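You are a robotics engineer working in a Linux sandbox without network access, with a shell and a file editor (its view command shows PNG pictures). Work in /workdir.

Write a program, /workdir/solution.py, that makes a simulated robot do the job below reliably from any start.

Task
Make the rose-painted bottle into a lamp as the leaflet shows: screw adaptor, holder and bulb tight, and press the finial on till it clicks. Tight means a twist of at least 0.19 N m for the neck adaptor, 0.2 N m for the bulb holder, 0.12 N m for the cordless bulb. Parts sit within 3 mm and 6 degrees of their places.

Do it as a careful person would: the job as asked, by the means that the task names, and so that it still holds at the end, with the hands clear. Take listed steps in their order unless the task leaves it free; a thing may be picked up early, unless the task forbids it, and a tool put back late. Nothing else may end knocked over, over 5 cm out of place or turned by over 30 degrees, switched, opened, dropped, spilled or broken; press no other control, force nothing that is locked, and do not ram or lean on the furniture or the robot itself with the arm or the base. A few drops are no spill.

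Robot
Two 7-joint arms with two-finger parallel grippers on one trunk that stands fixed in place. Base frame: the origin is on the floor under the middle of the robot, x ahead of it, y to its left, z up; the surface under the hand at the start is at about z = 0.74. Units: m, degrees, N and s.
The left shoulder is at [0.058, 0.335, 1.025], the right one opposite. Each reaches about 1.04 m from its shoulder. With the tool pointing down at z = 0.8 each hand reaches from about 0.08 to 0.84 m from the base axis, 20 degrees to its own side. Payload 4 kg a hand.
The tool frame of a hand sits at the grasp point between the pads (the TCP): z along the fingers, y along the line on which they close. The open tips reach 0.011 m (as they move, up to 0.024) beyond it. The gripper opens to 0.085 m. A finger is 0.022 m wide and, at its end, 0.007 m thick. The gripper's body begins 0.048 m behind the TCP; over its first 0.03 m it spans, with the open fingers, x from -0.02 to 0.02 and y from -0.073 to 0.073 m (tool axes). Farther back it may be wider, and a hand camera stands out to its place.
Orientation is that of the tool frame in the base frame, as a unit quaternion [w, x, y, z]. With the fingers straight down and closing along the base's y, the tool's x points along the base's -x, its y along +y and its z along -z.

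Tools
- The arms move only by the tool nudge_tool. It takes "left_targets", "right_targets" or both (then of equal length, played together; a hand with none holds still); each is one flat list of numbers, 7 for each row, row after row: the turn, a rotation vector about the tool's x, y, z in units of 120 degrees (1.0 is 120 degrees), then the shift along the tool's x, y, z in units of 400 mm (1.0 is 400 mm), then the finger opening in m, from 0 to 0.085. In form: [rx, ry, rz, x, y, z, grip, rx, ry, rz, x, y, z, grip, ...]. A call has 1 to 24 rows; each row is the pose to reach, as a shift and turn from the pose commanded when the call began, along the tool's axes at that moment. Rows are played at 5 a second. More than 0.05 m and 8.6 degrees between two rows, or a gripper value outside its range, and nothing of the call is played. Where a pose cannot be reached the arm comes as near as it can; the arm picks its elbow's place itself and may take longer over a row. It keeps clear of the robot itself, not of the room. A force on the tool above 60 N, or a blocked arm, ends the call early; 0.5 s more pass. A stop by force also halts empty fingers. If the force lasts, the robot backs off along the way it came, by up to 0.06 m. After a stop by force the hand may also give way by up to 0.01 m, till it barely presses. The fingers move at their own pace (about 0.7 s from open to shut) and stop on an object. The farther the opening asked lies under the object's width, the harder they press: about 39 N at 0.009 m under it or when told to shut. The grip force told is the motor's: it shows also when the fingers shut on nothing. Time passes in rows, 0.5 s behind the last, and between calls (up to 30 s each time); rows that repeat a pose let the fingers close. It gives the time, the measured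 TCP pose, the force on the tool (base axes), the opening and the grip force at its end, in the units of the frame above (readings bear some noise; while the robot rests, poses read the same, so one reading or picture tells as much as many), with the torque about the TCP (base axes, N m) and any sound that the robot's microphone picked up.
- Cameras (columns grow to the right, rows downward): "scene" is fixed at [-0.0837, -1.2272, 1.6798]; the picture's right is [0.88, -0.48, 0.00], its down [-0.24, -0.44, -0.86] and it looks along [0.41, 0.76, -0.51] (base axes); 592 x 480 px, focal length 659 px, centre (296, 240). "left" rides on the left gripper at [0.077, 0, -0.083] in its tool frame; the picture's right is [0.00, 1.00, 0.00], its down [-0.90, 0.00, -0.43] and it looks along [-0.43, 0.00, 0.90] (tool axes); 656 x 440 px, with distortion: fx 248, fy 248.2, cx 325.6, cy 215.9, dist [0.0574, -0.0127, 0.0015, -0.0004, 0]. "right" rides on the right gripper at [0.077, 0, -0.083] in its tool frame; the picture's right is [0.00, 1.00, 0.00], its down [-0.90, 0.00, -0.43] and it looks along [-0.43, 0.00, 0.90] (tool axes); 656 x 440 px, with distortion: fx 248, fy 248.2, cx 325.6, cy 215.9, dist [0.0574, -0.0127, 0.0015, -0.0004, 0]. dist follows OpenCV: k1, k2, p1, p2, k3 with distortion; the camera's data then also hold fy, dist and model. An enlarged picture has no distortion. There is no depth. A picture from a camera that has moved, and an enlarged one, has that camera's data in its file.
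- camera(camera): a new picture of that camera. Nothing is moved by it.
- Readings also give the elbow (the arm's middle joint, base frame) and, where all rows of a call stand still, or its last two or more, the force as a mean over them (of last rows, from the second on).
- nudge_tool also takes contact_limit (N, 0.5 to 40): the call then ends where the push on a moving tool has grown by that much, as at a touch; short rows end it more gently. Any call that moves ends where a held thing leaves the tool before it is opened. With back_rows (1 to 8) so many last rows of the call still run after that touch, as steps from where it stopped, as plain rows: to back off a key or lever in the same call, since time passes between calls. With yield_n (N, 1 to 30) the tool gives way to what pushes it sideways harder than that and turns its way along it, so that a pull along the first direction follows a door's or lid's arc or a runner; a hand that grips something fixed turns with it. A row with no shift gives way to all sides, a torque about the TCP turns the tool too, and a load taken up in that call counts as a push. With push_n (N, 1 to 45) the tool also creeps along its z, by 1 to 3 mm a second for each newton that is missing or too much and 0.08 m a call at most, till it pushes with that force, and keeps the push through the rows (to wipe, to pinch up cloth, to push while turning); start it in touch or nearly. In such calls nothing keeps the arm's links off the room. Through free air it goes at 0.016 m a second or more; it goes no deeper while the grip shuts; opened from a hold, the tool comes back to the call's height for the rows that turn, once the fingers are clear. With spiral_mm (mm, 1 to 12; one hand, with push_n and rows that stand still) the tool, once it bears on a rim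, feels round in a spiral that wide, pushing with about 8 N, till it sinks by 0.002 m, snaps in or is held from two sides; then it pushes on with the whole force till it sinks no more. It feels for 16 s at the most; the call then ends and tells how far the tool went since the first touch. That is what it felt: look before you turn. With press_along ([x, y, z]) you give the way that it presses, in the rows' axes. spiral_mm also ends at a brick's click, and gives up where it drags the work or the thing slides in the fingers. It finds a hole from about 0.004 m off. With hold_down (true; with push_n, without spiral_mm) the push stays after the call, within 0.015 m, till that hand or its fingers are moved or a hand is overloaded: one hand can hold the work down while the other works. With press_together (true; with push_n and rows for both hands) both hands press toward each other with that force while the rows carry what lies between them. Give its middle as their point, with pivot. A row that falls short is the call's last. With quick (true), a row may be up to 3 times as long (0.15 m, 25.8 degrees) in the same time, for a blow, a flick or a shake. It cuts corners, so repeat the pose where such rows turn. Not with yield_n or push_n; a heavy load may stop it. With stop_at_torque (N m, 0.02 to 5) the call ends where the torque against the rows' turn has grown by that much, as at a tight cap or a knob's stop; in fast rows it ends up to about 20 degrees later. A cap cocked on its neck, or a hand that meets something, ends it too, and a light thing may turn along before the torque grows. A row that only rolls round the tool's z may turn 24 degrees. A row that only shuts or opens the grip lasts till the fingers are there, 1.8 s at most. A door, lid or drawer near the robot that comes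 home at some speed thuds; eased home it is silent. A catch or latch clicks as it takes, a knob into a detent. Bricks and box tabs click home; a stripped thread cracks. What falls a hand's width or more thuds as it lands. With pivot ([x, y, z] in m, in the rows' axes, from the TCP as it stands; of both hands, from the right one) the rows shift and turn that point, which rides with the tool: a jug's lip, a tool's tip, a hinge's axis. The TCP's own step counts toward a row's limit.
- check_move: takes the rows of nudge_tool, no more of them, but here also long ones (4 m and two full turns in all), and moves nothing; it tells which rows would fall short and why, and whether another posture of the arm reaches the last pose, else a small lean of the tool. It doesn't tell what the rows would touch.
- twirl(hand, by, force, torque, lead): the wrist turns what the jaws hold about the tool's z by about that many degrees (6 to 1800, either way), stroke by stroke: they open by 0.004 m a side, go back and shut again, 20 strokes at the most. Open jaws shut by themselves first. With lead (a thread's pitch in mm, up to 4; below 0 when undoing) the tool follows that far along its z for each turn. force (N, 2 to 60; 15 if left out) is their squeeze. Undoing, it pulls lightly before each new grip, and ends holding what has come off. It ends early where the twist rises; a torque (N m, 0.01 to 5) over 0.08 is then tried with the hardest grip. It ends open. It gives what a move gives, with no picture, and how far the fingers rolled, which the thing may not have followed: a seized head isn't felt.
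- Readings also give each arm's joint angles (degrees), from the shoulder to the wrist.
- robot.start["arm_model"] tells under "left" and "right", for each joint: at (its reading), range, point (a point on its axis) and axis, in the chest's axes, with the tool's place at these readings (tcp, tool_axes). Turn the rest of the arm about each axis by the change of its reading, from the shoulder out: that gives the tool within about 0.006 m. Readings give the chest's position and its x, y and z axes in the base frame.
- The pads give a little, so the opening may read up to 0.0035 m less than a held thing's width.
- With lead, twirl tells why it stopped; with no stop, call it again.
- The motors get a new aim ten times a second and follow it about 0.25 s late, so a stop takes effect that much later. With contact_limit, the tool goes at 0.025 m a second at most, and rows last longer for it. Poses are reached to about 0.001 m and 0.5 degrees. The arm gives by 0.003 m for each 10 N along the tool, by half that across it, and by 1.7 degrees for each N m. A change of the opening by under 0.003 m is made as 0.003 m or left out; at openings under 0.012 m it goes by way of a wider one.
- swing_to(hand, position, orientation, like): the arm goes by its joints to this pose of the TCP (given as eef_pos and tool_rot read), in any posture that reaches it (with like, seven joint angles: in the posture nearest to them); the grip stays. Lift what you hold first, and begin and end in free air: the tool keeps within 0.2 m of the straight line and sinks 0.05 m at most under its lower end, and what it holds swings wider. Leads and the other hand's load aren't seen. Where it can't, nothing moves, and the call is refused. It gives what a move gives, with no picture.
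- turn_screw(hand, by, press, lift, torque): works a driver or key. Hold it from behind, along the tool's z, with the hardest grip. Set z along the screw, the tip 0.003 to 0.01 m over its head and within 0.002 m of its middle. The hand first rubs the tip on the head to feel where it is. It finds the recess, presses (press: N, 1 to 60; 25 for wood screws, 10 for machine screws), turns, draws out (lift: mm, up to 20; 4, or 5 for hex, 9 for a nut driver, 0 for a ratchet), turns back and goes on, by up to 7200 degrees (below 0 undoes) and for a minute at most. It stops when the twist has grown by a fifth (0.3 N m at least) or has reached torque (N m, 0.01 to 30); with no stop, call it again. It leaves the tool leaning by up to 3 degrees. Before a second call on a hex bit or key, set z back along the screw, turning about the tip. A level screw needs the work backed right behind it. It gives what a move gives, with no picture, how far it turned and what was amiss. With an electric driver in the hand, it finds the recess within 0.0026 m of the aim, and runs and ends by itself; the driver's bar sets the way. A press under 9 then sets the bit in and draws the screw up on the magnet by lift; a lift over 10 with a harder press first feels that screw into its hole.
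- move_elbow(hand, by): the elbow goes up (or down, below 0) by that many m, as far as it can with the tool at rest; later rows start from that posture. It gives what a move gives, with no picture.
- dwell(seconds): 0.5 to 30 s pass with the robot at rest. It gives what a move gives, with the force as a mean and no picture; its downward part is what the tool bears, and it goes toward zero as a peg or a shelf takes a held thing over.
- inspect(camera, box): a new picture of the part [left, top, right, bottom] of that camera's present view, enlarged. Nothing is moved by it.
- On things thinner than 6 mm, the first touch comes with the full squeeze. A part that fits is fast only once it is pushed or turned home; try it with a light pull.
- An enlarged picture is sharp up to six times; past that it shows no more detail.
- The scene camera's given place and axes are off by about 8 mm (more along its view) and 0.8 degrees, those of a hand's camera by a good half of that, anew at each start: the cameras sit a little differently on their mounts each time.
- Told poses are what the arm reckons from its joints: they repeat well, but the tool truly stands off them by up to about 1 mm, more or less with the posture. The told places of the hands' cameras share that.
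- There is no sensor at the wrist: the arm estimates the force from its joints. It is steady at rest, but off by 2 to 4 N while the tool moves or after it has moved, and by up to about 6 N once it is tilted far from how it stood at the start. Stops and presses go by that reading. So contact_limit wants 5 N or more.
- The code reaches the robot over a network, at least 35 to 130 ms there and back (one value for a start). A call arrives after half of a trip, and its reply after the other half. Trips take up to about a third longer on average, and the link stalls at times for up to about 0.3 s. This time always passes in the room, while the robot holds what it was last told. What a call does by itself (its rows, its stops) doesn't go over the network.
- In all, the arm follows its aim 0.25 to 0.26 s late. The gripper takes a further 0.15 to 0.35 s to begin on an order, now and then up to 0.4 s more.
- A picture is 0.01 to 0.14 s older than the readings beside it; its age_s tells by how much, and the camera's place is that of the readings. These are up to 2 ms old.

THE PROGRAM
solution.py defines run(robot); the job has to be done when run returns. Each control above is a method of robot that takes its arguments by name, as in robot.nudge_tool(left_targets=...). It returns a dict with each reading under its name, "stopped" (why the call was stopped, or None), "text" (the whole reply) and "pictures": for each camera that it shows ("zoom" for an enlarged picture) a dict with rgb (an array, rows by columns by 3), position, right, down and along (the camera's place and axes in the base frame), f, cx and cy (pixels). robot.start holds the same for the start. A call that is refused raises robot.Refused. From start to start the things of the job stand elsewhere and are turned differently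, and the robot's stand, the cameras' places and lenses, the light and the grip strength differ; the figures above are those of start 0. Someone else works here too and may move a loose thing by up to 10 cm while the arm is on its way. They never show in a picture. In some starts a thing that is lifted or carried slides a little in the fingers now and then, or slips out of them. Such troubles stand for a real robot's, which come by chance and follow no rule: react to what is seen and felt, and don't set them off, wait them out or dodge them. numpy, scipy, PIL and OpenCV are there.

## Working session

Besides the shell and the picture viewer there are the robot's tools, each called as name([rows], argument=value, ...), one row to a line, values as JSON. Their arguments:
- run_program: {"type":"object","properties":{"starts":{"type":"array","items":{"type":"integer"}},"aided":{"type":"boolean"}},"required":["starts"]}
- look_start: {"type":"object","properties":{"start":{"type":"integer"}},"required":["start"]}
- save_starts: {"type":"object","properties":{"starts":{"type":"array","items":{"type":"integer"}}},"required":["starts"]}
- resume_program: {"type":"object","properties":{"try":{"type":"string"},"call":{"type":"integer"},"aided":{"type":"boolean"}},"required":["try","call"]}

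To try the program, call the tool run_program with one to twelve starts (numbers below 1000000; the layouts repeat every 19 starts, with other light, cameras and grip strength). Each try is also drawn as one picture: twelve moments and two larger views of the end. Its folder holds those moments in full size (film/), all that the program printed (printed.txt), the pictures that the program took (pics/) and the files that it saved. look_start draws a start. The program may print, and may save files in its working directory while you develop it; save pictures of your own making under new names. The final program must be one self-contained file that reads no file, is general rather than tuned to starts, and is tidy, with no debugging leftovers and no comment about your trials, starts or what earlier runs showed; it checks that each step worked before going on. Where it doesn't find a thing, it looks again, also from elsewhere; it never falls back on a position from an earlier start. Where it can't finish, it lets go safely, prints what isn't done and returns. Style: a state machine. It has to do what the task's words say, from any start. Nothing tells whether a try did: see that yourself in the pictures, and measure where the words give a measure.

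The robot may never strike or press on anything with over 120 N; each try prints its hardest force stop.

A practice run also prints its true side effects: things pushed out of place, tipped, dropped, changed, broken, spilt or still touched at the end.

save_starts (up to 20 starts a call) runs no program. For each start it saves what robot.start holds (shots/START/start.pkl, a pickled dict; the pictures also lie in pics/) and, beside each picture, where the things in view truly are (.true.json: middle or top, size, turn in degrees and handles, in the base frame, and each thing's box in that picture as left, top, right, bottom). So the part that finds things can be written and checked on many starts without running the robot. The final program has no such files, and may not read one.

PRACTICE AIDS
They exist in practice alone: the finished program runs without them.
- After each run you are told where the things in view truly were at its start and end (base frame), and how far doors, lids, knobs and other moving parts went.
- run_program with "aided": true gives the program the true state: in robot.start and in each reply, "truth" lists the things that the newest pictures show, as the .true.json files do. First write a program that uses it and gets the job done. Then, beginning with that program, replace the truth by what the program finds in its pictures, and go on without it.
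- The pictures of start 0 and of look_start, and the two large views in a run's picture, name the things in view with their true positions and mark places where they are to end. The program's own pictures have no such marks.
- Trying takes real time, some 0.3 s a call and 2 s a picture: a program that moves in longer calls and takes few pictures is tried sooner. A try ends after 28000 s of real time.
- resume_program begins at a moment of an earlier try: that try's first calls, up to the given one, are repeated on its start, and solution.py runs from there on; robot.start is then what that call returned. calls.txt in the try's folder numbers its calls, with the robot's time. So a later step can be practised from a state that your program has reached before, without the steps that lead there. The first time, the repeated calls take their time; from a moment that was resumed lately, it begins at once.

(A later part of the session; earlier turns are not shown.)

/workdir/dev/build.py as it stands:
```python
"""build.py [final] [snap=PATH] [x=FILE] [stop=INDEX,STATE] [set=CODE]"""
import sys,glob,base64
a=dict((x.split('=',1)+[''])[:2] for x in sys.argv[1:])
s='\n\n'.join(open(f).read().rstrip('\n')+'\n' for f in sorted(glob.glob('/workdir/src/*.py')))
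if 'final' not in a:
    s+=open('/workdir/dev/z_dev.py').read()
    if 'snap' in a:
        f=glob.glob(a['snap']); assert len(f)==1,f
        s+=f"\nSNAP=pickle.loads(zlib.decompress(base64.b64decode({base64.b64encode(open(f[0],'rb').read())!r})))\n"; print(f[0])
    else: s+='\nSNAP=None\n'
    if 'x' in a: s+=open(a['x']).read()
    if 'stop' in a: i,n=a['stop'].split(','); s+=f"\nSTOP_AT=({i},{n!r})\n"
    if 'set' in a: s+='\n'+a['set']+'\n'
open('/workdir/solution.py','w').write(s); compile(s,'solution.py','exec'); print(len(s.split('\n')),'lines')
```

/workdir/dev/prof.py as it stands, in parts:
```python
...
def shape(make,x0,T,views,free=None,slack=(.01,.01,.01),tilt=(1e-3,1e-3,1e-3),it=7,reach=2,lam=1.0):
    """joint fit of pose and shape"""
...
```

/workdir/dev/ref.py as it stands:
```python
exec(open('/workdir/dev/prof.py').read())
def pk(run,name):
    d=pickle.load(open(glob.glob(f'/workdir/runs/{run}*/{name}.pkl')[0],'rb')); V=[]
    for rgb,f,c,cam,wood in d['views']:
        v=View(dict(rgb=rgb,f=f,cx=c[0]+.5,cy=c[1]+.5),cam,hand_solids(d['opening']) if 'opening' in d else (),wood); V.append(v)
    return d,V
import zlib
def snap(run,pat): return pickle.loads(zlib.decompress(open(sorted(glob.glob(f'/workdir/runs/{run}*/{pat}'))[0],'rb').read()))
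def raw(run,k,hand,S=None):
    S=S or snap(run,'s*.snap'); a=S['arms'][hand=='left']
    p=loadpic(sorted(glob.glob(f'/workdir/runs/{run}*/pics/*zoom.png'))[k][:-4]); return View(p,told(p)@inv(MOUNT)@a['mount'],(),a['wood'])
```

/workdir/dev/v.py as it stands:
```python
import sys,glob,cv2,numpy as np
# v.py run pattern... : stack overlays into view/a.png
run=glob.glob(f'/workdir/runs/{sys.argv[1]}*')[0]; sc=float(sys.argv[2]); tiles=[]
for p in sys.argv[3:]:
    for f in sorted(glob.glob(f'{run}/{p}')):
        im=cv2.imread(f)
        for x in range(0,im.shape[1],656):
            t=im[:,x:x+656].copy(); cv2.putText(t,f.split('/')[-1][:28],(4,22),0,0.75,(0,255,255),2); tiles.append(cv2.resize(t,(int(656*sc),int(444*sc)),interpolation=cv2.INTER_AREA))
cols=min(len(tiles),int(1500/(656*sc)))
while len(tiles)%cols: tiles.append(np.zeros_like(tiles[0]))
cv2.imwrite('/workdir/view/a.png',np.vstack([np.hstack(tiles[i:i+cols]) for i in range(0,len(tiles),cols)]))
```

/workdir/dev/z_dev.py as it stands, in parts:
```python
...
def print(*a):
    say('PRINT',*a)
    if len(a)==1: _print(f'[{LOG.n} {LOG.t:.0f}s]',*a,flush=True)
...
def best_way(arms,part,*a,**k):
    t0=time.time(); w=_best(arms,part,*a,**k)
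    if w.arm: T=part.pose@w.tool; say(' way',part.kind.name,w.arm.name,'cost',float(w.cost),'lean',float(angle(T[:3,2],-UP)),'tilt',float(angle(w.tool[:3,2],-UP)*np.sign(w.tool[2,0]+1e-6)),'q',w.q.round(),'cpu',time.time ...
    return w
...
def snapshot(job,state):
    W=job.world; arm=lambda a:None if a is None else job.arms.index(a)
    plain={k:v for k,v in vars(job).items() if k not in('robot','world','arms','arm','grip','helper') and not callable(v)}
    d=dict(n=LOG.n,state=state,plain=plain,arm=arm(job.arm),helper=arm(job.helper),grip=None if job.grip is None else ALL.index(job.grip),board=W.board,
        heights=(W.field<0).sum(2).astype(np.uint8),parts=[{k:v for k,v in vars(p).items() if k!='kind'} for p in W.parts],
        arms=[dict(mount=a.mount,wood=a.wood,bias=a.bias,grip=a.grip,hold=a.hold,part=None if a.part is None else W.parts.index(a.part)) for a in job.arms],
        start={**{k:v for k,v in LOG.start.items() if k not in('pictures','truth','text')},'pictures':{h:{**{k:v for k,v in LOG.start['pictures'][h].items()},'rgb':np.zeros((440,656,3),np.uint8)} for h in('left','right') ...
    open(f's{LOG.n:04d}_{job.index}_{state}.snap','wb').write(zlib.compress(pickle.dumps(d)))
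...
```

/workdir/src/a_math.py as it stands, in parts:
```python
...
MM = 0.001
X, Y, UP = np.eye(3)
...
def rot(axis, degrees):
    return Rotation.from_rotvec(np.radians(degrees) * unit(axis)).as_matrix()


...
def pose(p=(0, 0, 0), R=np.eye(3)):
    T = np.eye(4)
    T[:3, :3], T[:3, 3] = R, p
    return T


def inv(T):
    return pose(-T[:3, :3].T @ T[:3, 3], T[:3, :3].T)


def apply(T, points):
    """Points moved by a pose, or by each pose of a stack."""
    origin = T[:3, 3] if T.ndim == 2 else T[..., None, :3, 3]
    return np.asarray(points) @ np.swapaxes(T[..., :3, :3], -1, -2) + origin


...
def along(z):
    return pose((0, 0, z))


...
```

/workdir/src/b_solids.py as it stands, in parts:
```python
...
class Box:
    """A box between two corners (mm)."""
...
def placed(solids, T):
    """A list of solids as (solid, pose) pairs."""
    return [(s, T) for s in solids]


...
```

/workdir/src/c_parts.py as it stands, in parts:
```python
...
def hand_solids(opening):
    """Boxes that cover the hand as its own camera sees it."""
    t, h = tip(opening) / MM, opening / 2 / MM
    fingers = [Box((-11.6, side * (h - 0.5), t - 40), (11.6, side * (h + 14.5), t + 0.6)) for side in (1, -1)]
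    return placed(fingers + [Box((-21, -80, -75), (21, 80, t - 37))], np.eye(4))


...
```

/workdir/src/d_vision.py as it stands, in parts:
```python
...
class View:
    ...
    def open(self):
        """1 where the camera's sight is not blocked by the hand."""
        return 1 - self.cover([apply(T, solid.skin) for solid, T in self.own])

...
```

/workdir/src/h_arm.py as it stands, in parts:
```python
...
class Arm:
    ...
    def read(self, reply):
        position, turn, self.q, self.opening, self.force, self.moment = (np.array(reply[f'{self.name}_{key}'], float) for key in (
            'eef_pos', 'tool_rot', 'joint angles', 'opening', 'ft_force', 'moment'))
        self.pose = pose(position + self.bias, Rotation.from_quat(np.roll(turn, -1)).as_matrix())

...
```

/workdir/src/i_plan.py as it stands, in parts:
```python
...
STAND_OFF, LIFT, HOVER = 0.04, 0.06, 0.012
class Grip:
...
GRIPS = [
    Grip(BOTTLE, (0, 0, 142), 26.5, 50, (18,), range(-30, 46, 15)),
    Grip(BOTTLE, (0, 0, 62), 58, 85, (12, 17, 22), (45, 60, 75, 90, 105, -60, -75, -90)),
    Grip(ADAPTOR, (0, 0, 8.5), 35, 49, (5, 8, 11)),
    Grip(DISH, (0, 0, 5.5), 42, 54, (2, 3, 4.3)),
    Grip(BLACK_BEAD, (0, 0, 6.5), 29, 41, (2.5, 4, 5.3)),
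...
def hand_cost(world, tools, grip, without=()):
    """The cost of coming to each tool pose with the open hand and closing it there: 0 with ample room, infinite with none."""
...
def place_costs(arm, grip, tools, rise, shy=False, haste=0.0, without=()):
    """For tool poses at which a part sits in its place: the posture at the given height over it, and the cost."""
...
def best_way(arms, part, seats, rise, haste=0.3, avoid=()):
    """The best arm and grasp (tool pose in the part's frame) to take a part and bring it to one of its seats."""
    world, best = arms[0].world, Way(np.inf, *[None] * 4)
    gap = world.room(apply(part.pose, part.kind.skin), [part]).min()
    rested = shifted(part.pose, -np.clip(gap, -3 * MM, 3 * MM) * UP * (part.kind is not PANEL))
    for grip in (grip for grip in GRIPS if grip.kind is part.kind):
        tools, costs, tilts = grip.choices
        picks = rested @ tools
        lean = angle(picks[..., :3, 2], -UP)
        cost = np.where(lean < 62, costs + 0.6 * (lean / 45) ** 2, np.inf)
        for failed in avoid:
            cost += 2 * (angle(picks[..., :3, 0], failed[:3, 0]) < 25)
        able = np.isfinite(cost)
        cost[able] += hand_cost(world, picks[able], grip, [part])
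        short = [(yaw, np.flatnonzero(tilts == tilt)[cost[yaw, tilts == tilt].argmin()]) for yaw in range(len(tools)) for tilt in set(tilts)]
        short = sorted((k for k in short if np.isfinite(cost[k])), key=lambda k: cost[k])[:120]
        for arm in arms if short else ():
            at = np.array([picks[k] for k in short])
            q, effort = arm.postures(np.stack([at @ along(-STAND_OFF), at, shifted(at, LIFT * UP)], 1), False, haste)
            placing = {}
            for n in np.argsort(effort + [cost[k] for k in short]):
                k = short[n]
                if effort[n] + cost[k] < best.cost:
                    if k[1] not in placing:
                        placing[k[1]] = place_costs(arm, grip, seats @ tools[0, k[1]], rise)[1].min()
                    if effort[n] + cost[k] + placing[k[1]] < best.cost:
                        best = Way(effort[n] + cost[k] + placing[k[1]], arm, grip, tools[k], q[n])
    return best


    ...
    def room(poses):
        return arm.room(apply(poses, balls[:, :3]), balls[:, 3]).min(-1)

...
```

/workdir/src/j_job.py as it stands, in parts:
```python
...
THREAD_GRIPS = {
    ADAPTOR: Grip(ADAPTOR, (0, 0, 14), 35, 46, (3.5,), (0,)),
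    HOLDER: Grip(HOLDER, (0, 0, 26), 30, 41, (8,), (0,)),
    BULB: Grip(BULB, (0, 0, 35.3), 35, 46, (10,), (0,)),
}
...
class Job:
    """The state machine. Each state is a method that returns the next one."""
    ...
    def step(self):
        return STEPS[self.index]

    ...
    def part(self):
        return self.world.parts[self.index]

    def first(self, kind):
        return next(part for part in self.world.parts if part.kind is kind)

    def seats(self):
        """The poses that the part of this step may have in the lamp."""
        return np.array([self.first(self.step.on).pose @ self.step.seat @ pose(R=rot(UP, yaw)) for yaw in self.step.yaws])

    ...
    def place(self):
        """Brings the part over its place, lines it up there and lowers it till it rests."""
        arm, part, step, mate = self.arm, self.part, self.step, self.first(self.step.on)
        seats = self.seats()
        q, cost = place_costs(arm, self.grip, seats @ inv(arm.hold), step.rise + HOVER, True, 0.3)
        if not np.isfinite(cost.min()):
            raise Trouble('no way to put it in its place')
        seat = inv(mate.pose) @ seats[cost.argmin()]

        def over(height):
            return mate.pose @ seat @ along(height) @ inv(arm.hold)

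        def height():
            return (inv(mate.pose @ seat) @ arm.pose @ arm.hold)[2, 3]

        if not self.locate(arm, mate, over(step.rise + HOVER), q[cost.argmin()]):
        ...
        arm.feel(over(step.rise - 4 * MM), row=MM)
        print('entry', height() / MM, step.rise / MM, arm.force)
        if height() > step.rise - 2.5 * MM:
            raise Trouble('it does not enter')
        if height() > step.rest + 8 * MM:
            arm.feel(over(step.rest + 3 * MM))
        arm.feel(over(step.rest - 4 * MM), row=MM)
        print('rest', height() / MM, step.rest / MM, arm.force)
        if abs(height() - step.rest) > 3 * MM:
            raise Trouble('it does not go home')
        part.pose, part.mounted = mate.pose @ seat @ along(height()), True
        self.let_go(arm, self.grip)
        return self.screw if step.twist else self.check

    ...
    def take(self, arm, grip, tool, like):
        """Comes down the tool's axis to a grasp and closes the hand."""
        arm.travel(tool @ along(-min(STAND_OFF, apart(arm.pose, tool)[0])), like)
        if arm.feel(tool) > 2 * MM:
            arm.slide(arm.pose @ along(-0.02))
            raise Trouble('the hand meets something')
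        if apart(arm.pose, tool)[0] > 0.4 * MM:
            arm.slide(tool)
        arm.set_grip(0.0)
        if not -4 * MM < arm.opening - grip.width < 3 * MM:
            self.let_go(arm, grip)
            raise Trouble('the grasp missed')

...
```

```bash
cd /workdir && cat runs/020_start0/log.txt | cut -c1-330; python dev/v.py 020 0.56 'o*'
```

```text
[61 98s] == place 1 neck adaptor real 1 wait 1
[64 104s]  fit bottle 1 score 0.82 58 moved [-1.79  1.35 -1.33] tilt 0.05 yaw -28.14 spread 0.85 
[64 104s]  route right 3 cpu 0.03
[67 107s]  fit bottle 1 score 0.82 73 moved [-1.39  1.62 -1.28] tilt 0.07 yaw -28.2 spread 0.81 
[67 107s]  fit bottle 2 score 0.79 130 moved [-1.31  1.35 -1.81] tilt 0.07 yaw -27.84 spread 0.38 true-fit [ 0.08 -1.8   1.13] tilt 0 yaw 41.0
[69 108s]  hold neck adaptor score 0.85 78 moved [ 0.04  0.01 -0.42] turned [-0.21  0.23 -0.24] o 34.9 middle [28.36  0.25 -4.02]
[74 114s] PRINT entry 8.73 13.0 [2.7 4.3 1.4]
[75 115s] PRINT rest 5.21 6.0 [2.  2.4 6.6]
[77 118s] == screw 1 neck adaptor real 25 wait 24
[78 120s]  route right 3 cpu 0.17
[81 129s]  route left 3 cpu 0.03
[85 138s]  fit bottle 1 score 0.83 56 moved [ 0.74 -0.6   1.93] tilt 0.04 yaw -28.37 spread 0.78 
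[87 139s]  fit bottle 1 score 0.87 65 moved [ 0.9  -0.55  1.71] tilt 0.04 yaw -27.81 spread 0.67 
[87 139s]  fit bottle 2 score 0.86 121 moved [ 0.87 -0.75  1.86] tilt 0.05 yaw -27.81 spread 0.39 true-fit [ 0.21 -0.05 -0.73] tilt 0 yaw 41.0
[93 146s]  fit neck adaptor 1 score 0.85 96 moved [ 0.24  0.63 -0.24] tilt 0.14 yaw -27.64 spread 0.52 
[95 148s]  fit neck adaptor 1 score 0.91 109 moved [ 0.08  1.09 -0.51] tilt 0.09 yaw -28.74 spread 0.45 
[95 148s]  fit neck adaptor 2 score 0.87 204 moved [ 0.06  0.86 -0.73] tilt 0.11 yaw -29.51 spread 0.28 true-fit [ 0.23 -0.88  0.79] tilt 0 yaw -163.0
[100 225s] twirl right STOP the twist at the wrist rose to the torque asked for ['fingers rolled: 713.0', 'strokes: 7'] [0.5854, 0.0455, 0.9318] F [0.3, 1.5, 0.0] M [-0.2, 0.27, 0.06] o 0.05
[103 228s] == check 1 neck adaptor real 233 wait 232
[104 228s] PRINT check 0.93 (np.float64(0.001141502529782682), np.float64(0.16019351837376478))
[104 228s] == pick 2 dish real 234 wait 232
[104 228s]  way dish left cost 0.39 lean 2.72 tilt 0.0 q [ 43.  62. -23.  52.  18.  71. -89.] cpu 0.29
[106 230s]  route right 3 cpu 0.19
[110 241s]  route left 4 cpu 0.7
[116 253s]  fit dish 1 score 0.93 179 moved [-1.31 -1.38  0.03] tilt 0.0 yaw -1.62 spread 0.27 
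[118 255s]  fit dish 1 score 0.91 133 moved [-0.84 -0.5   0.38] tilt 0.0 yaw -2.35 spread 0.3 
[118 255s]  fit dish 2 score 0.89 312 moved [-1.25 -1.07 -0.17] tilt 0.01 yaw -1.66 spread 0.23 true-fit [-0.55  0.92 -2.08] tilt 0 yaw 21.0
[118 255s]  way dish left cost 0.08 lean 0.01 tilt 0.0 q [ 44.  61. -23.  54.  21.  69. -92.] cpu 0.22
[124 262s]  hold dish score 0.94 77 moved [ 0.32  0.12 -0.24] turned [-0.52 -1.11  0.02] o 41.8 middle [-0.07 -0.03 19.  ]
[124 262s] == place 2 dish real 263 wait 259
[126 265s]  fit neck adaptor 1 score 0.9 89 moved [ 0.3 -1.8  1.2] tilt 0.11 yaw -30.15 spread 0.7 
[128 267s]  fit neck adaptor 1 score 0.89 78 moved [ 0.35 -2.04  0.78] tilt 0.15 yaw -29.79 spread 0.79 
[128 267s]  fit neck adaptor 2 score 0.89 168 moved [ 0.36 -1.99  0.9 ] tilt 0.16 yaw -30.25 spread 0.39 true-fit [-0.12  1.11 -0.9 ] tilt 0 yaw -160.0
[130 268s]  hold dish score 0.87 77 moved [ 0.09 -0.01 -0.13] turned [0.06 0.24 0.06] o 41.8 middle [ 0.02 -0.04 18.87]
[135 273s] PRINT entry 58.72 63.0 [-0.6 -1.2  1.2]
[137 278s] nudge_tool left STOP stopped in row 7 (left hand): the force on the tool changed by as much as was asked; the commanded pose now lies on the row's line, as far along as th [] [0.5857, 0.0444, 0.9405] F [-1.1, -0.1, 0.8] M [-0.02, -0.21, -0.12] o 0.04
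[137 278s] PRINT rest 1.72 0.0 [-1.1 -0.1  0.8]
[139 281s] == check 2 dish real 286 wait 282
[140 281s] PRINT check 0.79 (np.float64(0.00022885039109159577), np.float64(0.15139336579923438))
[140 281s] == pick 3 black bead real 286 wait 282
[140 281s]  way black bead left cost 0.29 lean 8.07 tilt 0.0 q [ 12.  39. -32. 107.  33.  34. -98.] cpu 0.28
[141 282s]  route left 3 cpu 0.05
[144 287s]  fit black bead 1 score 0.83 171 moved [-1.11 -2.    2.15] tilt 0.0 yaw 6.48 spread 0.52 
[146 288s]  fit black bead 1 score 0.77 158 moved [-1.22 -1.99  1.  ] tilt 0.53 yaw 4.53 spread 0.62 
[146 288s]  fit black bead 2 score 0.81 329 moved [-1.16 -1.94  1.17] tilt 0.0 yaw 4.98 spread 0.32 true-fit [-0.46  0.77 -1.62] tilt 0 yaw 43.0
[146 288s] PRINT black bead: no way to take it
[146 288s] == recover 3 black bead real 292 wait 288
[146 288s] PRINT END index 3 real 292 wait 288 pics 17
```

View /workdir/view/a.png

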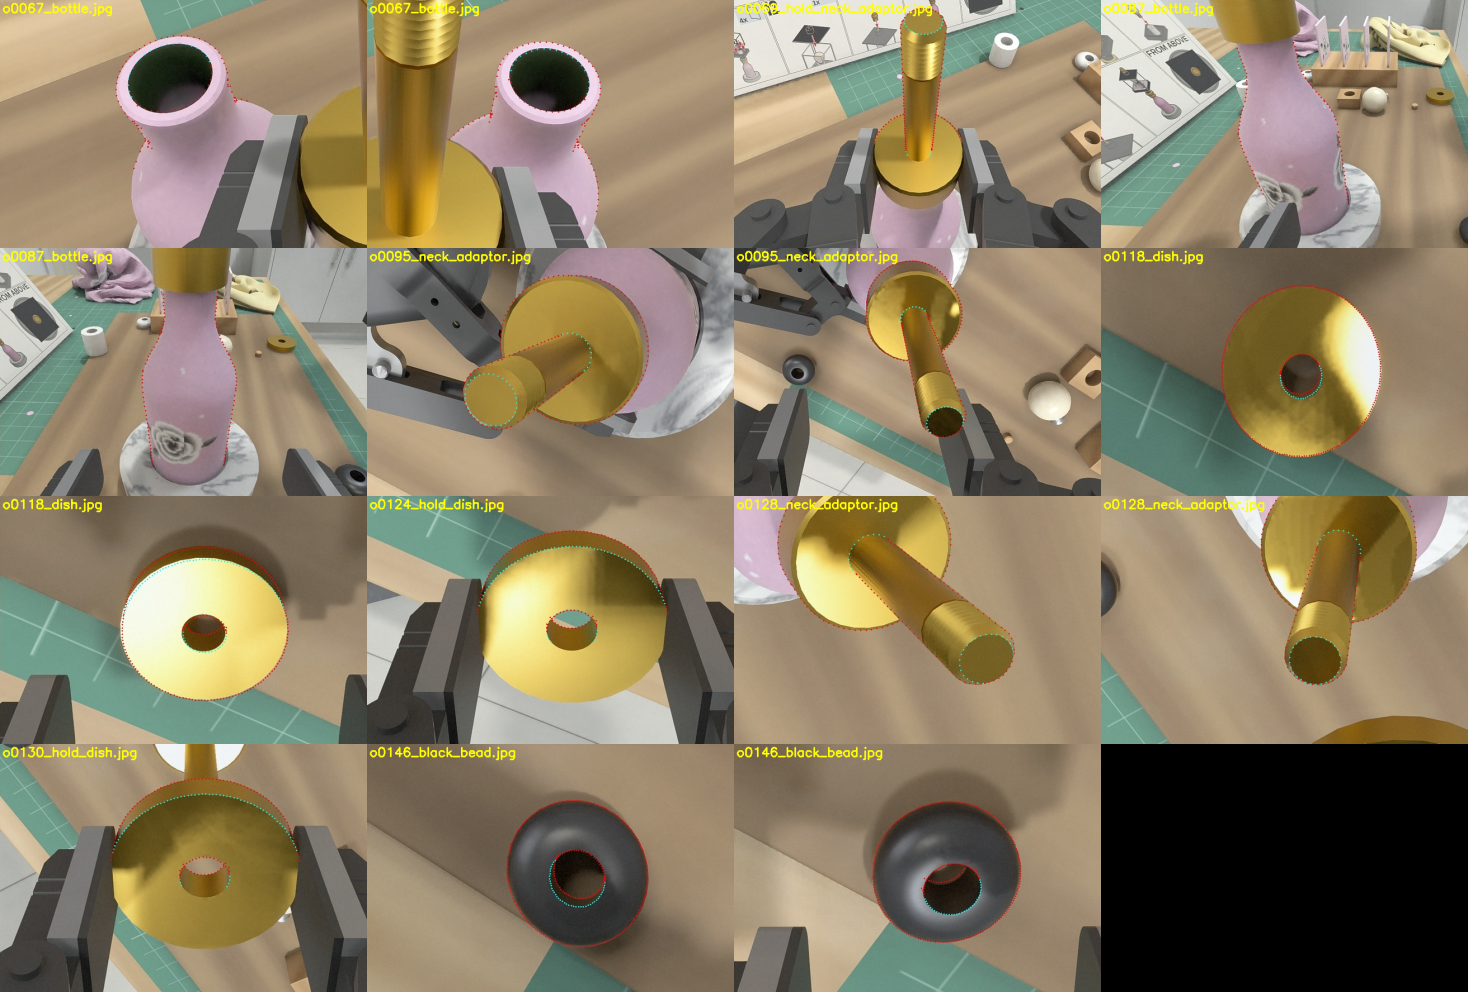

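```bash
cd /workdir && cat >> dev/ref.py <<'EOF'
class Fake:
    Refused=KeyError
    def __init__(s,start): s.start=start
def job_of(run,pat):
    d=snap(run,pat); job=Job(Fake(d['start'])); W=job.world; arm=lambda i:None if i is None else job.arms[i]
    ALL=GRIPS+list(THREAD_GRIPS.values())
    vars(job).update(d['plain']); job.arm=arm(d['arm']); job.helper=arm(d['helper']); job.grip=None if d['grip'] is None else ALL[d['grip']]; W.board=d['board']
    solid=np.arange(W.CELLS[2])<d['heights'][...,None]; W.field=(ndimage.distance_transform_edt(~solid)-ndimage.distance_transform_edt(solid))*W.STEP
    for p,v in zip(W.parts,d['parts']): vars(p).update(v)
    for a,v in zip(job.arms,d['arms']): vars(a).update(v); a.part=None if v['part'] is None else W.parts[v['part']]
    return job
EOF
sed -i 's/arms=\[dict(mount=a.mount,/arms=[dict(q=a.q,pose=a.pose,opening=a.opening,mount=a.mount,/' dev/z_dev.py
sed -i "s/    for a,v in zip(job.arms,d\['arms'\]): vars(a).update(v); a.part=None if v\['part'\] is None else W.parts\[v\['part'\]\]\n    job.arms\[0\]/&/" dev/z_dev.py
cat > dev/r4.py <<'EOF'
exec(open('/workdir/dev/ref.py').read())
job=job_of('020','s0146*'); W=job.world; p=job.part
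print(p.pose, W.room(apply(p.pose,p.kind.skin),[p]).min())
g=GRIPS[4]; tools,costs,tilts=g.choices; print(tools.shape,tilts)
print(hand_cost(W,(p.pose@tools)[0],g,[p]))
for k in range(tools.shape[1]):
    print(tilts[k],tools[0,k,:3,3],hand_cost(W,job.seats()@tools[0,k],g).min(), place_costs(job.arms[1],g,job.seats()@tools[0,k],0.06)[1].min())
print(best_way(job.arms,p,job.seats(),0.06))
print([ (q.kind.name,q.pose[:3,3]) for q in W.parts if q.mounted])
EOF
python dev/r4.py | cut -c1-200 | head -60
```

```text
[[ 0.9962 -0.0869  0.      0.4515]
 [ 0.0869  0.9962  0.      0.0522]
 [-0.     -0.      1.      0.7501]
 [ 0.      0.      0.      1.    ]] 0.0011243141555071778
(24, 216, 4, 4) [-165 -165 -165 -165 -165 -165 -165 -165 -165 -150 -150 -150 -150 -150 -150 -150 -150 -150 -135 -135 -135 -135 -135 -135 -135 -135 -135 -120 -120 -120 -120 -120 -120
 -120 -120 -120 -105 -105 -105 -105 -105 -105 -105 -105 -105  -90  -90  -90  -90  -90  -90  -90  -90  -90  -75  -75  -75  -75  -75  -75  -75  -75  -75  -60  -60  -60
  -60  -60  -60  -60  -60  -60  -45  -45  -45  -45  -45  -45  -45  -45  -45  -30  -30  -30  -30  -30  -30  -30  -30  -30  -15  -15  -15  -15  -15  -15  -15  -15  -15
    0    0    0    0    0    0    0    0    0   15   15   15   15   15   15   15   15   15   30   30   30   30   30   30   30   30   30   45   45   45   45   45   45
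   45   45   45   60   60   60   60   60   60   60   60   60   75   75   75   75   75   75   75   75   75   90   90   90   90   90   90   90   90   90  105  105  105
  105  105  105  105  105  105  120  120  120  120  120  120  120  120  120  135  135  135  135  135  135  135  135  135  150  150  150  150  150  150  150  150  150
  165  165  165  165  165  165  165  165  165  180  180  180  180  180  180  180  180  180]
[   inf    inf    inf    inf    inf    inf    inf    inf    inf    inf    inf    inf    inf    inf    inf    inf    inf    inf    inf    inf    inf    inf    inf    inf
    inf    inf    inf    inf    inf    inf    inf    inf    inf    inf    inf    inf    inf    inf    inf    inf    inf    inf    inf    inf    inf    inf    inf    inf
    inf    inf    inf    inf    inf    inf    inf    inf    inf    inf    inf    inf    inf    inf    inf    inf    inf    inf    inf    inf    inf    inf    inf    inf
    inf    inf 0.        inf    inf    inf    inf    inf    inf    inf    inf 0.        inf    inf 0.        inf    inf    inf 0.     0.     0.     0.        inf 0.
    inf    inf 0.     0.     0.     0.     0.     0.     0.     0.     0.     0.        inf 2.0765    inf    inf 2.0347    inf    inf 1.994     inf    inf    inf    inf
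    inf    inf    inf    inf    inf    inf    inf    inf    inf    inf    inf    inf    inf    inf    inf    inf    inf    inf    inf    inf    inf    inf    inf    inf
    inf    inf    inf    inf    inf    inf    inf    inf    inf    inf    inf    inf    inf    inf    inf    inf    inf    inf    inf    inf    inf    inf    inf    inf
    inf    inf    inf    inf    inf    inf    inf    inf    inf    inf    inf    inf    inf    inf    inf    inf    inf    inf    inf    inf    inf    inf    inf    inf
    inf    inf    inf    inf    inf    inf    inf    inf    inf    inf    inf    inf    inf    inf    inf    inf    inf    inf    inf    inf    inf    inf    inf    inf]
-165 [-0.0055  0.     -0.0141] inf inf
-165 [-0.0016  0.     -0.0151] inf inf
-165 [-0.0094  0.     -0.013 ] inf inf
-165 [-0.0051  0.     -0.0126] inf inf
-165 [-0.0013  0.     -0.0137] inf inf
-165 [-0.009   0.     -0.0116] inf inf
-165 [-0.0048  0.     -0.0114] inf inf
-165 [-0.0009  0.     -0.0124] inf inf
-165 [-0.0086  0.     -0.0103] inf inf
-150 [-0.0106  0.     -0.0119] inf inf
-150 [-0.0072  0.     -0.0139] inf inf
-150 [-0.0141  0.     -0.0099] inf inf
-150 [-0.0099  0.     -0.0106] inf inf
-150 [-0.0064  0.     -0.0126] inf inf
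-150 [-0.0134  0.     -0.0086] inf inf
-150 [-0.0092  0.     -0.0095] inf inf
-150 [-0.0058  0.     -0.0115] inf inf
-150 [-0.0127  0.     -0.0075] inf inf
-135 [-0.0151  0.     -0.0086] inf inf
-135 [-0.0122  0.     -0.0114] inf inf
-135 [-0.0179  0.     -0.0057] inf inf
-135 [-0.014   0.     -0.0075] inf inf
-135 [-0.0112  0.     -0.0103] inf inf
-135 [-0.0168  0.     -0.0047] inf inf
-135 [-0.0131  0.     -0.0066] inf inf
-135 [-0.0102  0.     -0.0094] inf inf
-135 [-0.0159  0.     -0.0037] inf inf
-120 [-0.0184  0.     -0.0041] inf inf
-120 [-0.0164  0.     -0.0076] inf inf
-120 [-0.0204  0.     -0.0007] inf inf
-120 [-0.0171  0.     -0.0034] inf inf
-120 [-0.0151  0.     -0.0069] inf inf
-120 [-0.0191  0.      0.0001] inf inf
-120 [-0.016   0.     -0.0027] inf inf
-120 [-0.014   0.     -0.0062] inf inf
-120 [-0.018   0.      0.0007] inf inf
-105 [-0.0206  0.      0.001 ] inf inf
-105 [-0.0195  0.     -0.0029] inf inf
-105 [-0.0216  0.      0.0049] inf inf
-105 [-0.0191  0.      0.0014] inf inf
```

```bash
cd /workdir && python dev/r4.py | cut -c1-200 | grep -E "^(-15|0|15|-30|30) |Way|\[\(" 
```

```text
-30 [-0.0106  0.      0.0249] inf inf
-30 [-0.0141  0.      0.0229] inf inf
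-30 [-0.0072  0.      0.0269] inf inf
-30 [-0.0099  0.      0.0236] inf inf
-30 [-0.0134  0.      0.0216] inf inf
-30 [-0.0064  0.      0.0256] inf inf
-30 [-0.0092  0.      0.0225] inf inf
-30 [-0.0127  0.      0.0205] inf inf
-30 [-0.0058  0.      0.0245] inf inf
-15 [-0.0055  0.      0.0271] inf inf
-15 [-0.0094  0.      0.026 ] inf inf
-15 [-0.0016  0.      0.0281] 0.0 0.41989907405862953
-15 [-0.0051  0.      0.0256] inf inf
-15 [-0.009   0.      0.0246] inf inf
-15 [-0.0013  0.      0.0267] inf inf
-15 [-0.0048  0.      0.0244] inf inf
-15 [-0.0086  0.      0.0233] inf inf
-15 [-0.0009  0.      0.0254] inf inf
0 [0.     0.     0.0278] 0.0 0.0007819271664322371
0 [-0.004   0.      0.0278] 0.0 0.0007819271664322371
0 [0.004  0.     0.0278] 0.0 0.0007819271664322371
0 [0.     0.     0.0263] 0.0 0.0007819271664322371
0 [-0.004   0.      0.0263] 0.0 0.0007819271664322371
0 [0.004  0.     0.0263] 0.0 0.0007819271664322371
0 [0.    0.    0.025] inf inf
0 [-0.004  0.     0.025] inf inf
0 [0.004 0.    0.025] inf inf
15 [0.0055 0.     0.0271] inf inf
15 [0.0016 0.     0.0281] 0.0 0.03374997929209908
15 [0.0094 0.     0.026 ] inf inf
15 [0.0051 0.     0.0256] inf inf
15 [0.0013 0.     0.0267] inf inf
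15 [0.009  0.     0.0246] inf inf
15 [0.0048 0.     0.0244] inf inf
15 [0.0009 0.     0.0254] inf inf
15 [0.0086 0.     0.0233] inf inf
30 [0.0106 0.     0.0249] inf inf
30 [0.0072 0.     0.0269] inf inf
30 [0.0141 0.     0.0229] inf inf
30 [0.0099 0.     0.0236] inf inf
30 [0.0064 0.     0.0256] inf inf
30 [0.0134 0.     0.0216] inf inf
30 [0.0092 0.     0.0225] inf inf
30 [0.0058 0.     0.0245] inf inf
30 [0.0127 0.     0.0205] inf inf
Way(cost=inf, arm=None, grip=None, tool=None, q=None)
[('bottle', array([0.5862, 0.0444, 0.7619])), ('neck adaptor', array([0.5861, 0.0448, 0.8989])), ('dish', array([0.5861, 0.0448, 0.9176]))]
```

```bash
cd /workdir && python - <<'EOF'
p='src/i_plan.py'; s=open(p).read()
s=s.replace("""        cost[able] += hand_cost(world, picks[able], grip, [part])
        short =""","""        cost[able] += hand_cost(world, picks[able], grip, [part])
        able = np.isfinite(cost).any(0)
        some = seats[::1 + len(seats) // 8, None] @ tools[0, able]
        cost[:, able] += 0.5 * hand_cost(world, some.reshape(-1, 4, 4), grip, [part]).reshape(some.shape[:2]).min(0)
        short =""")
open(p,'w').write(s)
p='src/j_job.py'; s=open(p).read()
s=s.replace("part.pose, part.mounted = mate.pose @ seat @ along(height()), True","part.pose, part.mounted = mate.pose @ seat @ along(step.rest), True")
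open(p,'w').write(s)
EOF
python dev/r4.py | tail -2 | cut -c1-200; python dev/build.py snap='runs/020_start0/s0140_*' set=KEEP=True; ls runs/020_start0/*.snap
```

```text
       [ 0.    ,  0.    ,  0.    ,  1.    ]]), q=array([  4.3967,  51.8686, -53.4275,  96.4029,  48.3781,  57.6826, 144.8146]))
[('bottle', array([0.5862, 0.0444, 0.7619])), ('neck adaptor', array([0.5861, 0.0448, 0.8989])), ('dish', array([0.5861, 0.0448, 0.9176]))]
runs/020_start0/s0140_3_pick.snap
1704 lines
runs/020_start0/s0077_1_screw.snap
runs/020_start0/s0103_1_check.snap
runs/020_start0/s0104_2_pick.snap
runs/020_start0/s0124_2_place.snap
runs/020_start0/s0139_2_check.snap
runs/020_start0/s0140_3_pick.snap
runs/020_start0/s0146_3_recover.snap
```

resume_program(try="020_start0", call=140, aided=true)

```text
start 0: the program ran to its end; ended at 297 s after 13 calls; force stops 0; side effects: lamp bead0 is still touched; picture: runs/021_start0/film.png
truly, at the start (base frame, m): lamp foot middle [0.585, 0.045, 0.763], turned -90.0 degrees; lamp bottle middle [0.716, 0.084, 0.824], turned 62.0 degrees; brass dish middle [0.45, -0.186, 0.753], turned 21.0 degrees; wooden bead middle [0.451, 0.053, 0.755], turned 43.0 degrees; wooden bead middle [0.67, -0.251, 0.755], turned -93.0 degrees; wooden bead middle [0.428, 0.355, 0.751], turned -107.0 degrees; shade base middle [0.573, 0.235, 0.758], turned -90.0 degrees; shade panel middle [0.531, -0.265, 0.796], turned -90.0 degrees; shade panel middle [0.567, -0.265, 0.796], turned -90.0 degrees; shade panel middle [0.603, -0.265, 0.796], turned -90.0 degrees; shade panel middle [0.639, -0.265, 0.796], turned -90.0 degrees; shade roof middle [0.615, 0.35, 0.769], turned -90.0 degrees; neck adaptor middle [0.455, -0.079, 0.756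], turned -92.0 degrees; bulb holder middle [0.727, -0.157, 0.766], turned 51.0 degrees; cordless bulb middle [0.543, -0.157, 0.762], turned -142.0 degrees; finial middle [0.425, 0.3, 0.754], turned 179.0 degrees
truly, at the end (base frame, m): lamp foot middle [0.585, 0.045, 0.763], turned -90.0 degrees; lamp bottle middle [0.586, 0.046, 0.836], turned 41.0 degrees; brass dish middle [0.586, 0.045, 0.92], turned 52.0 degrees; wooden bead middle [0.451, 0.052, 0.816], turned 43.0 degrees; wooden bead middle [0.427, 0.355, 0.751], turned -108.0 degrees; shade base middle [0.573, 0.235, 0.758], turned -90.0 degrees; shade panel middle [0.531, -0.265, 0.796], turned -90.0 degrees; shade panel middle [0.567, -0.265, 0.796], turned -90.0 degrees; shade panel middle [0.603, -0.265, 0.796], turned -90.0 degrees; shade panel middle [0.639, -0.265, 0.796], turned -90.0 degrees; shade roof middle [0.615, 0.35, 0.769], turned -90.0 degrees; neck adaptor middle [0.586, 0.046, 0.938], turned -160.0 degrees; bulb holder middle [0.727, -0.157, 0.766], turned 51.0 degrees; cordless bulb middle [0.543, -0.157, 0.762], turned -142.0 degrees; finial middle [0.422, 0.304, 0.75], turned 127.0 degrees; lamp board middle [0.585, 0.045, 0.759], turned -90.0 degrees
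[153 297s] black bead: no way to put it in its place
[153 297s] END index 3 real 17 wait 16 pics 3
```

```bash
cd /workdir && python - <<'EOF'
p='src/j_job.py'; s=open(p).read()
s=s.replace("""    def seats(self):
        \"\"\"The poses that the part of this step may have in the lamp.\"\"\"
        return np.array([self.first(self.step.on).pose @ self.step.seat @ pose(R=rot(UP, yaw)) for yaw in self.step.yaws])""",
"""    def seats(self, above=2 * MM):
        \"\"\"The poses that the part of this step may have, a little above where it comes to rest in the lamp.\"\"\"
        seat = self.first(self.step.on).pose @ self.step.seat @ along(self.step.rest + above)
        return np.array([seat @ pose(R=rot(UP, yaw)) for yaw in self.step.yaws])""")
s=s.replace("""        seats = self.seats()
        q, cost = place_costs(arm, self.grip, seats @ inv(arm.hold), step.rise + HOVER, True, 0.3)""","""        q, cost = place_costs(arm, self.grip, self.seats(5 * MM) @ inv(arm.hold), step.rise + HOVER, True, 0.3)""")
s=s.replace("seat = inv(mate.pose) @ seats[cost.argmin()]","seat = step.seat @ pose(R=rot(UP, step.yaws[cost.argmin()]))")
s=s.replace("if abs(height() - step.rest) > 3 * MM:","if abs(height() - step.rest) > 5 * MM:")
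open(p,'w').write(s)
EOF
python dev/build.py snap='runs/021_start0/s0153_3_place*' set=KEEP=True || ls runs/021_start0/*.snap
```

```text
runs/021_start0/s0153_3_place.snap
1704 lines
```

resume_program(try="021_start0", call=153, aided=true)

```text
start 0: the program ran to its end; ended at 381 s after 62 calls; force stops 0; side effects: none; picture: runs/022_start0/film.png
truly, at the start (base frame, m): lamp foot middle [0.585, 0.045, 0.763], turned -90.0 degrees; lamp bottle middle [0.716, 0.084, 0.824], turned 62.0 degrees; brass dish middle [0.45, -0.186, 0.753], turned 21.0 degrees; wooden bead middle [0.451, 0.053, 0.755], turned 43.0 degrees; wooden bead middle [0.67, -0.251, 0.755], turned -93.0 degrees; wooden bead middle [0.428, 0.355, 0.751], turned -107.0 degrees; shade base middle [0.573, 0.235, 0.758], turned -90.0 degrees; shade panel middle [0.531, -0.265, 0.796], turned -90.0 degrees; shade panel middle [0.567, -0.265, 0.796], turned -90.0 degrees; shade panel middle [0.603, -0.265, 0.796], turned -90.0 degrees; shade panel middle [0.639, -0.265, 0.796], turned -90.0 degrees; shade roof middle [0.615, 0.35, 0.769], turned -90.0 degrees; neck adaptor middle [0.455, -0.079, 0.756], turned -92.0 degrees; bulb holder middle [0.727, -0.157, 0.766], turned 51.0 degrees; cordless bulb middle [0.543, -0.157, 0.762], turned -142.0 degrees; finial middle [0.425, 0.3, 0.754], turned 179.0 degrees
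truly, at the end (base frame, m): lamp foot middle [0.585, 0.045, 0.763], turned -90.0 degrees; lamp bottle middle [0.586, 0.046, 0.836], turned 41.0 degrees; brass dish middle [0.586, 0.045, 0.92], turned 52.0 degrees; wooden bead middle [0.586, 0.046, 0.931], turned 7.0 degrees; wooden bead middle [0.586, 0.045, 0.944], turned -141.0 degrees; wooden bead middle [0.427, 0.358, 0.751], turned -122.0 degrees; shade base middle [0.573, 0.235, 0.758], turned -90.0 degrees; shade panel middle [0.531, -0.265, 0.796], turned -90.0 degrees; shade panel middle [0.567, -0.265, 0.796], turned -90.0 degrees; shade panel middle [0.603, -0.265, 0.796], turned -90.0 degrees; shade panel middle [0.639, -0.265, 0.796], turned -90.0 degrees; shade roof middle [0.616, 0.35, 0.769], turned -90.0 degrees; neck adaptor middle [0.586, 0.046, 0.938], turned -160.0 degrees; bulb holder middle [0.727, -0.157, 0.766], turned 51.0 degrees; cordless bulb middle [0.543, -0.157, 0.762], turned -143.0 degrees; finial middle [0.422, 0.304, 0.75], turned 127.0 degrees
[215 381s] black bead: the grasp missed
[215 381s] END index 5 real 111 wait 108 pics 13
```

```bash
cd /workdir && cat runs/022_start0/log.txt | cut -c1-300; python dev/v.py 022 0.56 'o*'
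```

```text
[154 299s] == place 3 black bead real 2 wait 2
[154 299s]  route left 3 cpu 0.05
[157 303s]  fit neck adaptor 1 score 0.86 51 moved [-0.03  0.34  0.76] tilt 0.15 yaw -30.65 spread 1.1 
[157 303s]  route left 3 cpu 0.03
[160 305s]  fit neck adaptor 1 score 0.8 43 moved [-0.25  0.48  0.46] tilt 0.09 yaw -30.18 spread 1.51 
[160 305s]  fit neck adaptor 2 score 0.85 96 moved [0.03 0.48 0.96] tilt 0.12 yaw -30.3 spread 0.46 true-fit [-0.15  0.63 -1.86] tilt 0 yaw -160.0
[162 306s]  hold black bead score 0.77 71 moved [-0.51 -0.1  -0.73] turned [ 0.47  1.02 -0.01] o 26.6 middle [-0.67 -0.21 18.38]
[167 312s] PRINT entry 50.28 54.5 [-1.  -0.2  1.1]
[169 316s] nudge_tool left STOP stopped in row 7 (left hand): the force on the tool changed by as much as was asked; the commanded pose now lies on the row's line, as far along as th [] [0.5856, 0.0461, 0.9503] F [0.2, -0.2, 0.7] M [0.16, -0.01, 0.29] o 0.03
[169 316s] PRINT rest 0.07 0.0 [ 0.2 -0.2  0.7]
[171 319s] == check 3 black bead real 40 wait 40
[172 319s] PRINT check 0.78 (np.float64(0.001002496166633259), np.float64(0.5794774331845479))
[172 319s] == pick 4 white bead real 41 wait 40
[172 319s]  way white bead right cost 1.15 lean 4.14 tilt 0.0 q [ -3.  60. -23.  55.  19.  72. -15.] cpu 0.18
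[172 319s]  route left 3 cpu 0.09
[176 328s]  route right 3 cpu 0.07
[179 334s]  fit white bead 1 score 0.86 150 moved [0.77 1.66 1.51] tilt 0.0 yaw -0.39 spread 0.59 
[181 335s]  fit white bead 1 score 0.88 158 moved [0.81 2.45 1.27] tilt 0.0 yaw 3.04 spread 0.5 
[181 335s]  fit white bead 2 score 0.82 311 moved [0.3  2.25 0.54] tilt 0.0 yaw 4.85 spread 0.36 true-fit [-0.42 -1.35 -0.77] tilt 0 yaw -93.0
[181 335s]  way white bead right cost 1.32 lean 0.0 tilt 0.0 q [ -3.  57. -24.  63.  22.  65. -16.] cpu 0.11
[187 342s]  hold white bead score 0.93 54 moved [ 0.93 -0.39  0.18] turned [-0.1   0.61 -0.01] o 28.4 middle [-3.3  -0.02 20.19]
[187 342s] == place 4 white bead real 62 wait 61
[187 342s]  route right 3 cpu 0.05
[190 347s]  fit neck adaptor 1 score 0.45 24 moved [ 0.19  2.   -0.68] tilt 0.13 yaw -30.36 spread 1.48 
[192 348s]  fit neck adaptor 1 score 0.85 33 moved [ 0.75  0.77 -0.04] tilt 0.13 yaw -30.34 spread 1.5 
[192 348s]  fit neck adaptor 2 score 0.78 57 moved [ 0.05  1.63 -2.42] tilt 0.15 yaw -30.18 spread 0.5 true-fit [-0.2  -1.    0.56] tilt 0 yaw -160.0
[194 349s]  hold white bead score 0.69 58 moved [-0.06  0.01  0.  ] turned [-0.03 -0.65 -0.01] o 28.4 middle [-3.35 -0.01 20.2 ]
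[197 353s] PRINT entry 36.96 41.5 [ 1.1  3.3 -0.5]
[199 357s] nudge_tool right STOP stopped in row 8 (right hand): the force on the tool changed by as much as was asked; the commanded pose now lies on the row's line, as far along as t [] [0.5889, 0.0446, 0.9635] F [-0.4, 0.8, 0.3] M [-0.13, 0.13, 0.05] o 0.03
[199 357s] PRINT rest 0.44 0.0 [-0.4  0.8  0.3]
[201 359s] == check 4 white bead real 89 wait 87
[202 359s] PRINT check 0.94 (np.float64(0.0024711740506212975), np.float64(0.19130464951496845))
[202 359s] == pick 5 black bead real 90 wait 88
[202 359s]  way black bead right cost 0.97 lean 32.75 tilt 15.0 q [ 66.  76. -42.  37.  75.  77.  76.] cpu 0.39
[203 361s]  route right 3 cpu 0.04
[206 369s]  fit black bead 1 score 0.59 159 moved [ 1.12  0.46 -2.19] tilt 39.13 yaw -7.33 spread 0.66 
[208 371s]  fit black bead 1 score 0.67 165 moved [-1.09 -0.15 -0.74] tilt 38.13 yaw -7.47 spread 0.51 
[208 371s]  fit black bead 2 score 0.63 326 moved [-0.17 -0.25 -1.16] tilt 38.6 yaw -13.73 spread 0.34 true-fit [-0.69 -0.77  0.27] tilt 39 yaw -108.0
[208 371s]  way black bead right cost 0.83 lean 24.37 tilt 15.0 q [ 63.  74. -42.  34.  65.  75.  75.] cpu 0.18
[215 381s] PRINT black bead: the grasp missed
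[215 381s] == recover 5 black bead real 111 wait 108
[215 381s] PRINT END index 5 real 111 wait 108 pics 13
```

View /workdir/view/a.png

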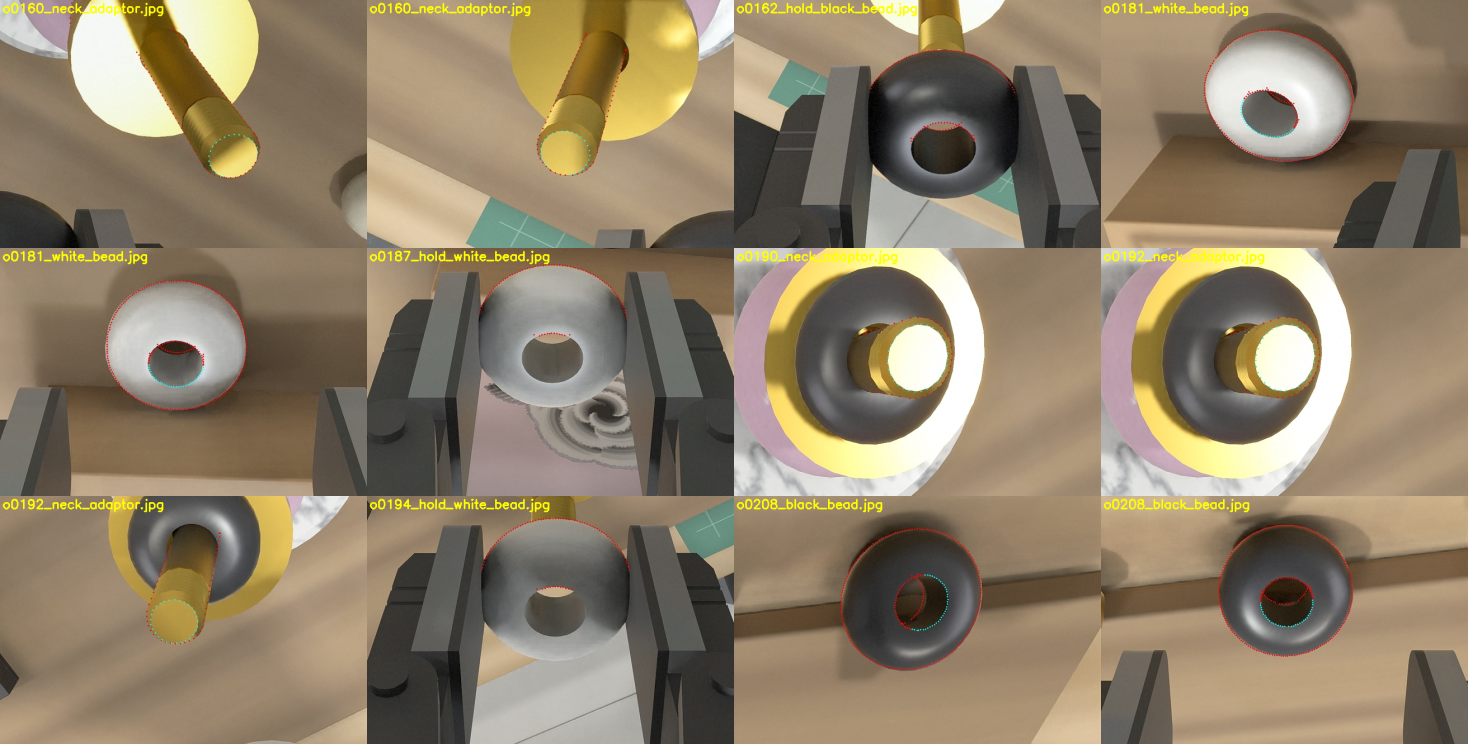

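```bash
cd /workdir && python - <<'EOF'
p='src/c_parts.py'; s=open(p).read()
s=s.replace("""    return placed(fingers + [Box((-21, -80, -75), (21, 80, t - 37))], np.eye(4))""",
"""    knuckles = [Box((-21, side * (0.72 * h + 2), -75), (21, side * 80, t - 37)) for side in (1, -1)]
    return placed(fingers + knuckles + [Box((-21, -80, -75), (21, 80, -48))], np.eye(4))""")
open(p,'w').write(s)
p='src/j_job.py'; s=open(p).read()
s=s.replace("if not -4 * MM < arm.opening - grip.width < 3 * MM:","print('grasp', arm.opening / MM, arm.force)\n        if not -min(8 * MM, 0.9 * grip.width) < arm.opening - grip.width < 3 * MM:")
open(p,'w').write(s)
EOF
python dev/build.py snap='runs/022_start0/s0202_5_pick*' set=KEEP=True || ls runs/022_start0/*.snap
```

```text
runs/022_start0/s0202_5_pick.snap
1706 lines
```

resume_program(try="022_start0", call=202, aided=true)

```text
start 0: the program ran to its end; ended at 672 s after 139 calls; force stops 0; side effects: lamp bulb is still touched; picture: runs/023_start0/film.png
truly, at the start (base frame, m): lamp foot middle [0.585, 0.045, 0.763], turned -90.0 degrees; lamp bottle middle [0.716, 0.084, 0.824], turned 62.0 degrees; brass dish middle [0.45, -0.186, 0.753], turned 21.0 degrees; wooden bead middle [0.451, 0.053, 0.755], turned 43.0 degrees; wooden bead middle [0.67, -0.251, 0.755], turned -93.0 degrees; wooden bead middle [0.428, 0.355, 0.751], turned -107.0 degrees; shade base middle [0.573, 0.235, 0.758], turned -90.0 degrees; shade panel middle [0.531, -0.265, 0.796], turned -90.0 degrees; shade panel middle [0.567, -0.265, 0.796], turned -90.0 degrees; shade panel middle [0.603, -0.265, 0.796], turned -90.0 degrees; shade panel middle [0.639, -0.265, 0.796], turned -90.0 degrees; shade roof middle [0.615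, 0.35, 0.769], turned -90.0 degrees; neck adaptor middle [0.455, -0.079, 0.756], turned -92.0 degrees; bulb holder middle [0.727, -0.157, 0.766], turned 51.0 degrees; cordless bulb middle [0.543, -0.157, 0.762], turned -142.0 degrees; finial middle [0.425, 0.3, 0.754], turned 179.0 degrees
truly, at the end (base frame, m): lamp foot middle [0.585, 0.045, 0.763], turned -90.0 degrees; lamp bottle middle [0.585, 0.044, 0.836], turned 41.0 degrees; brass dish middle [0.586, 0.045, 0.92], turned 50.0 degrees; wooden bead middle [0.586, 0.045, 0.931], turned 19.0 degrees; shade base middle [0.586, 0.046, 0.972], turned -77.0 degrees; shade panel middle [0.531, -0.265, 0.796], turned -90.0 degrees; shade panel middle [0.567, -0.265, 0.796], turned -90.0 degrees; shade panel middle [0.603, -0.265, 0.796], turned -90.0 degrees; shade panel middle [0.639, -0.265, 0.796], turned -90.0 degrees; shade roof middle [0.615, 0.35, 0.769], turned -90.0 degrees; neck adaptor middle [0.586, 0.045, 0.938], turned -162.0 degrees; bulb holder middle [0.586, 0.045, 0.984], turned 49.0 degrees; cordless bulb middle [0.586, 0.046, 1.023], turned -97.0 degrees; finial middle [0.422, 0.304, 0.75], turned 127.0 degrees; lamp board middle [0.585, 0.045, 0.759], turned -90.0 degrees; lamp leaflet middle [0.908, -0.037, 0.873], turned -94.0 degrees
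[341 672s] bulb: it does not enter
[341 672s] END index 8 real 668 wait 659 pics 31
```

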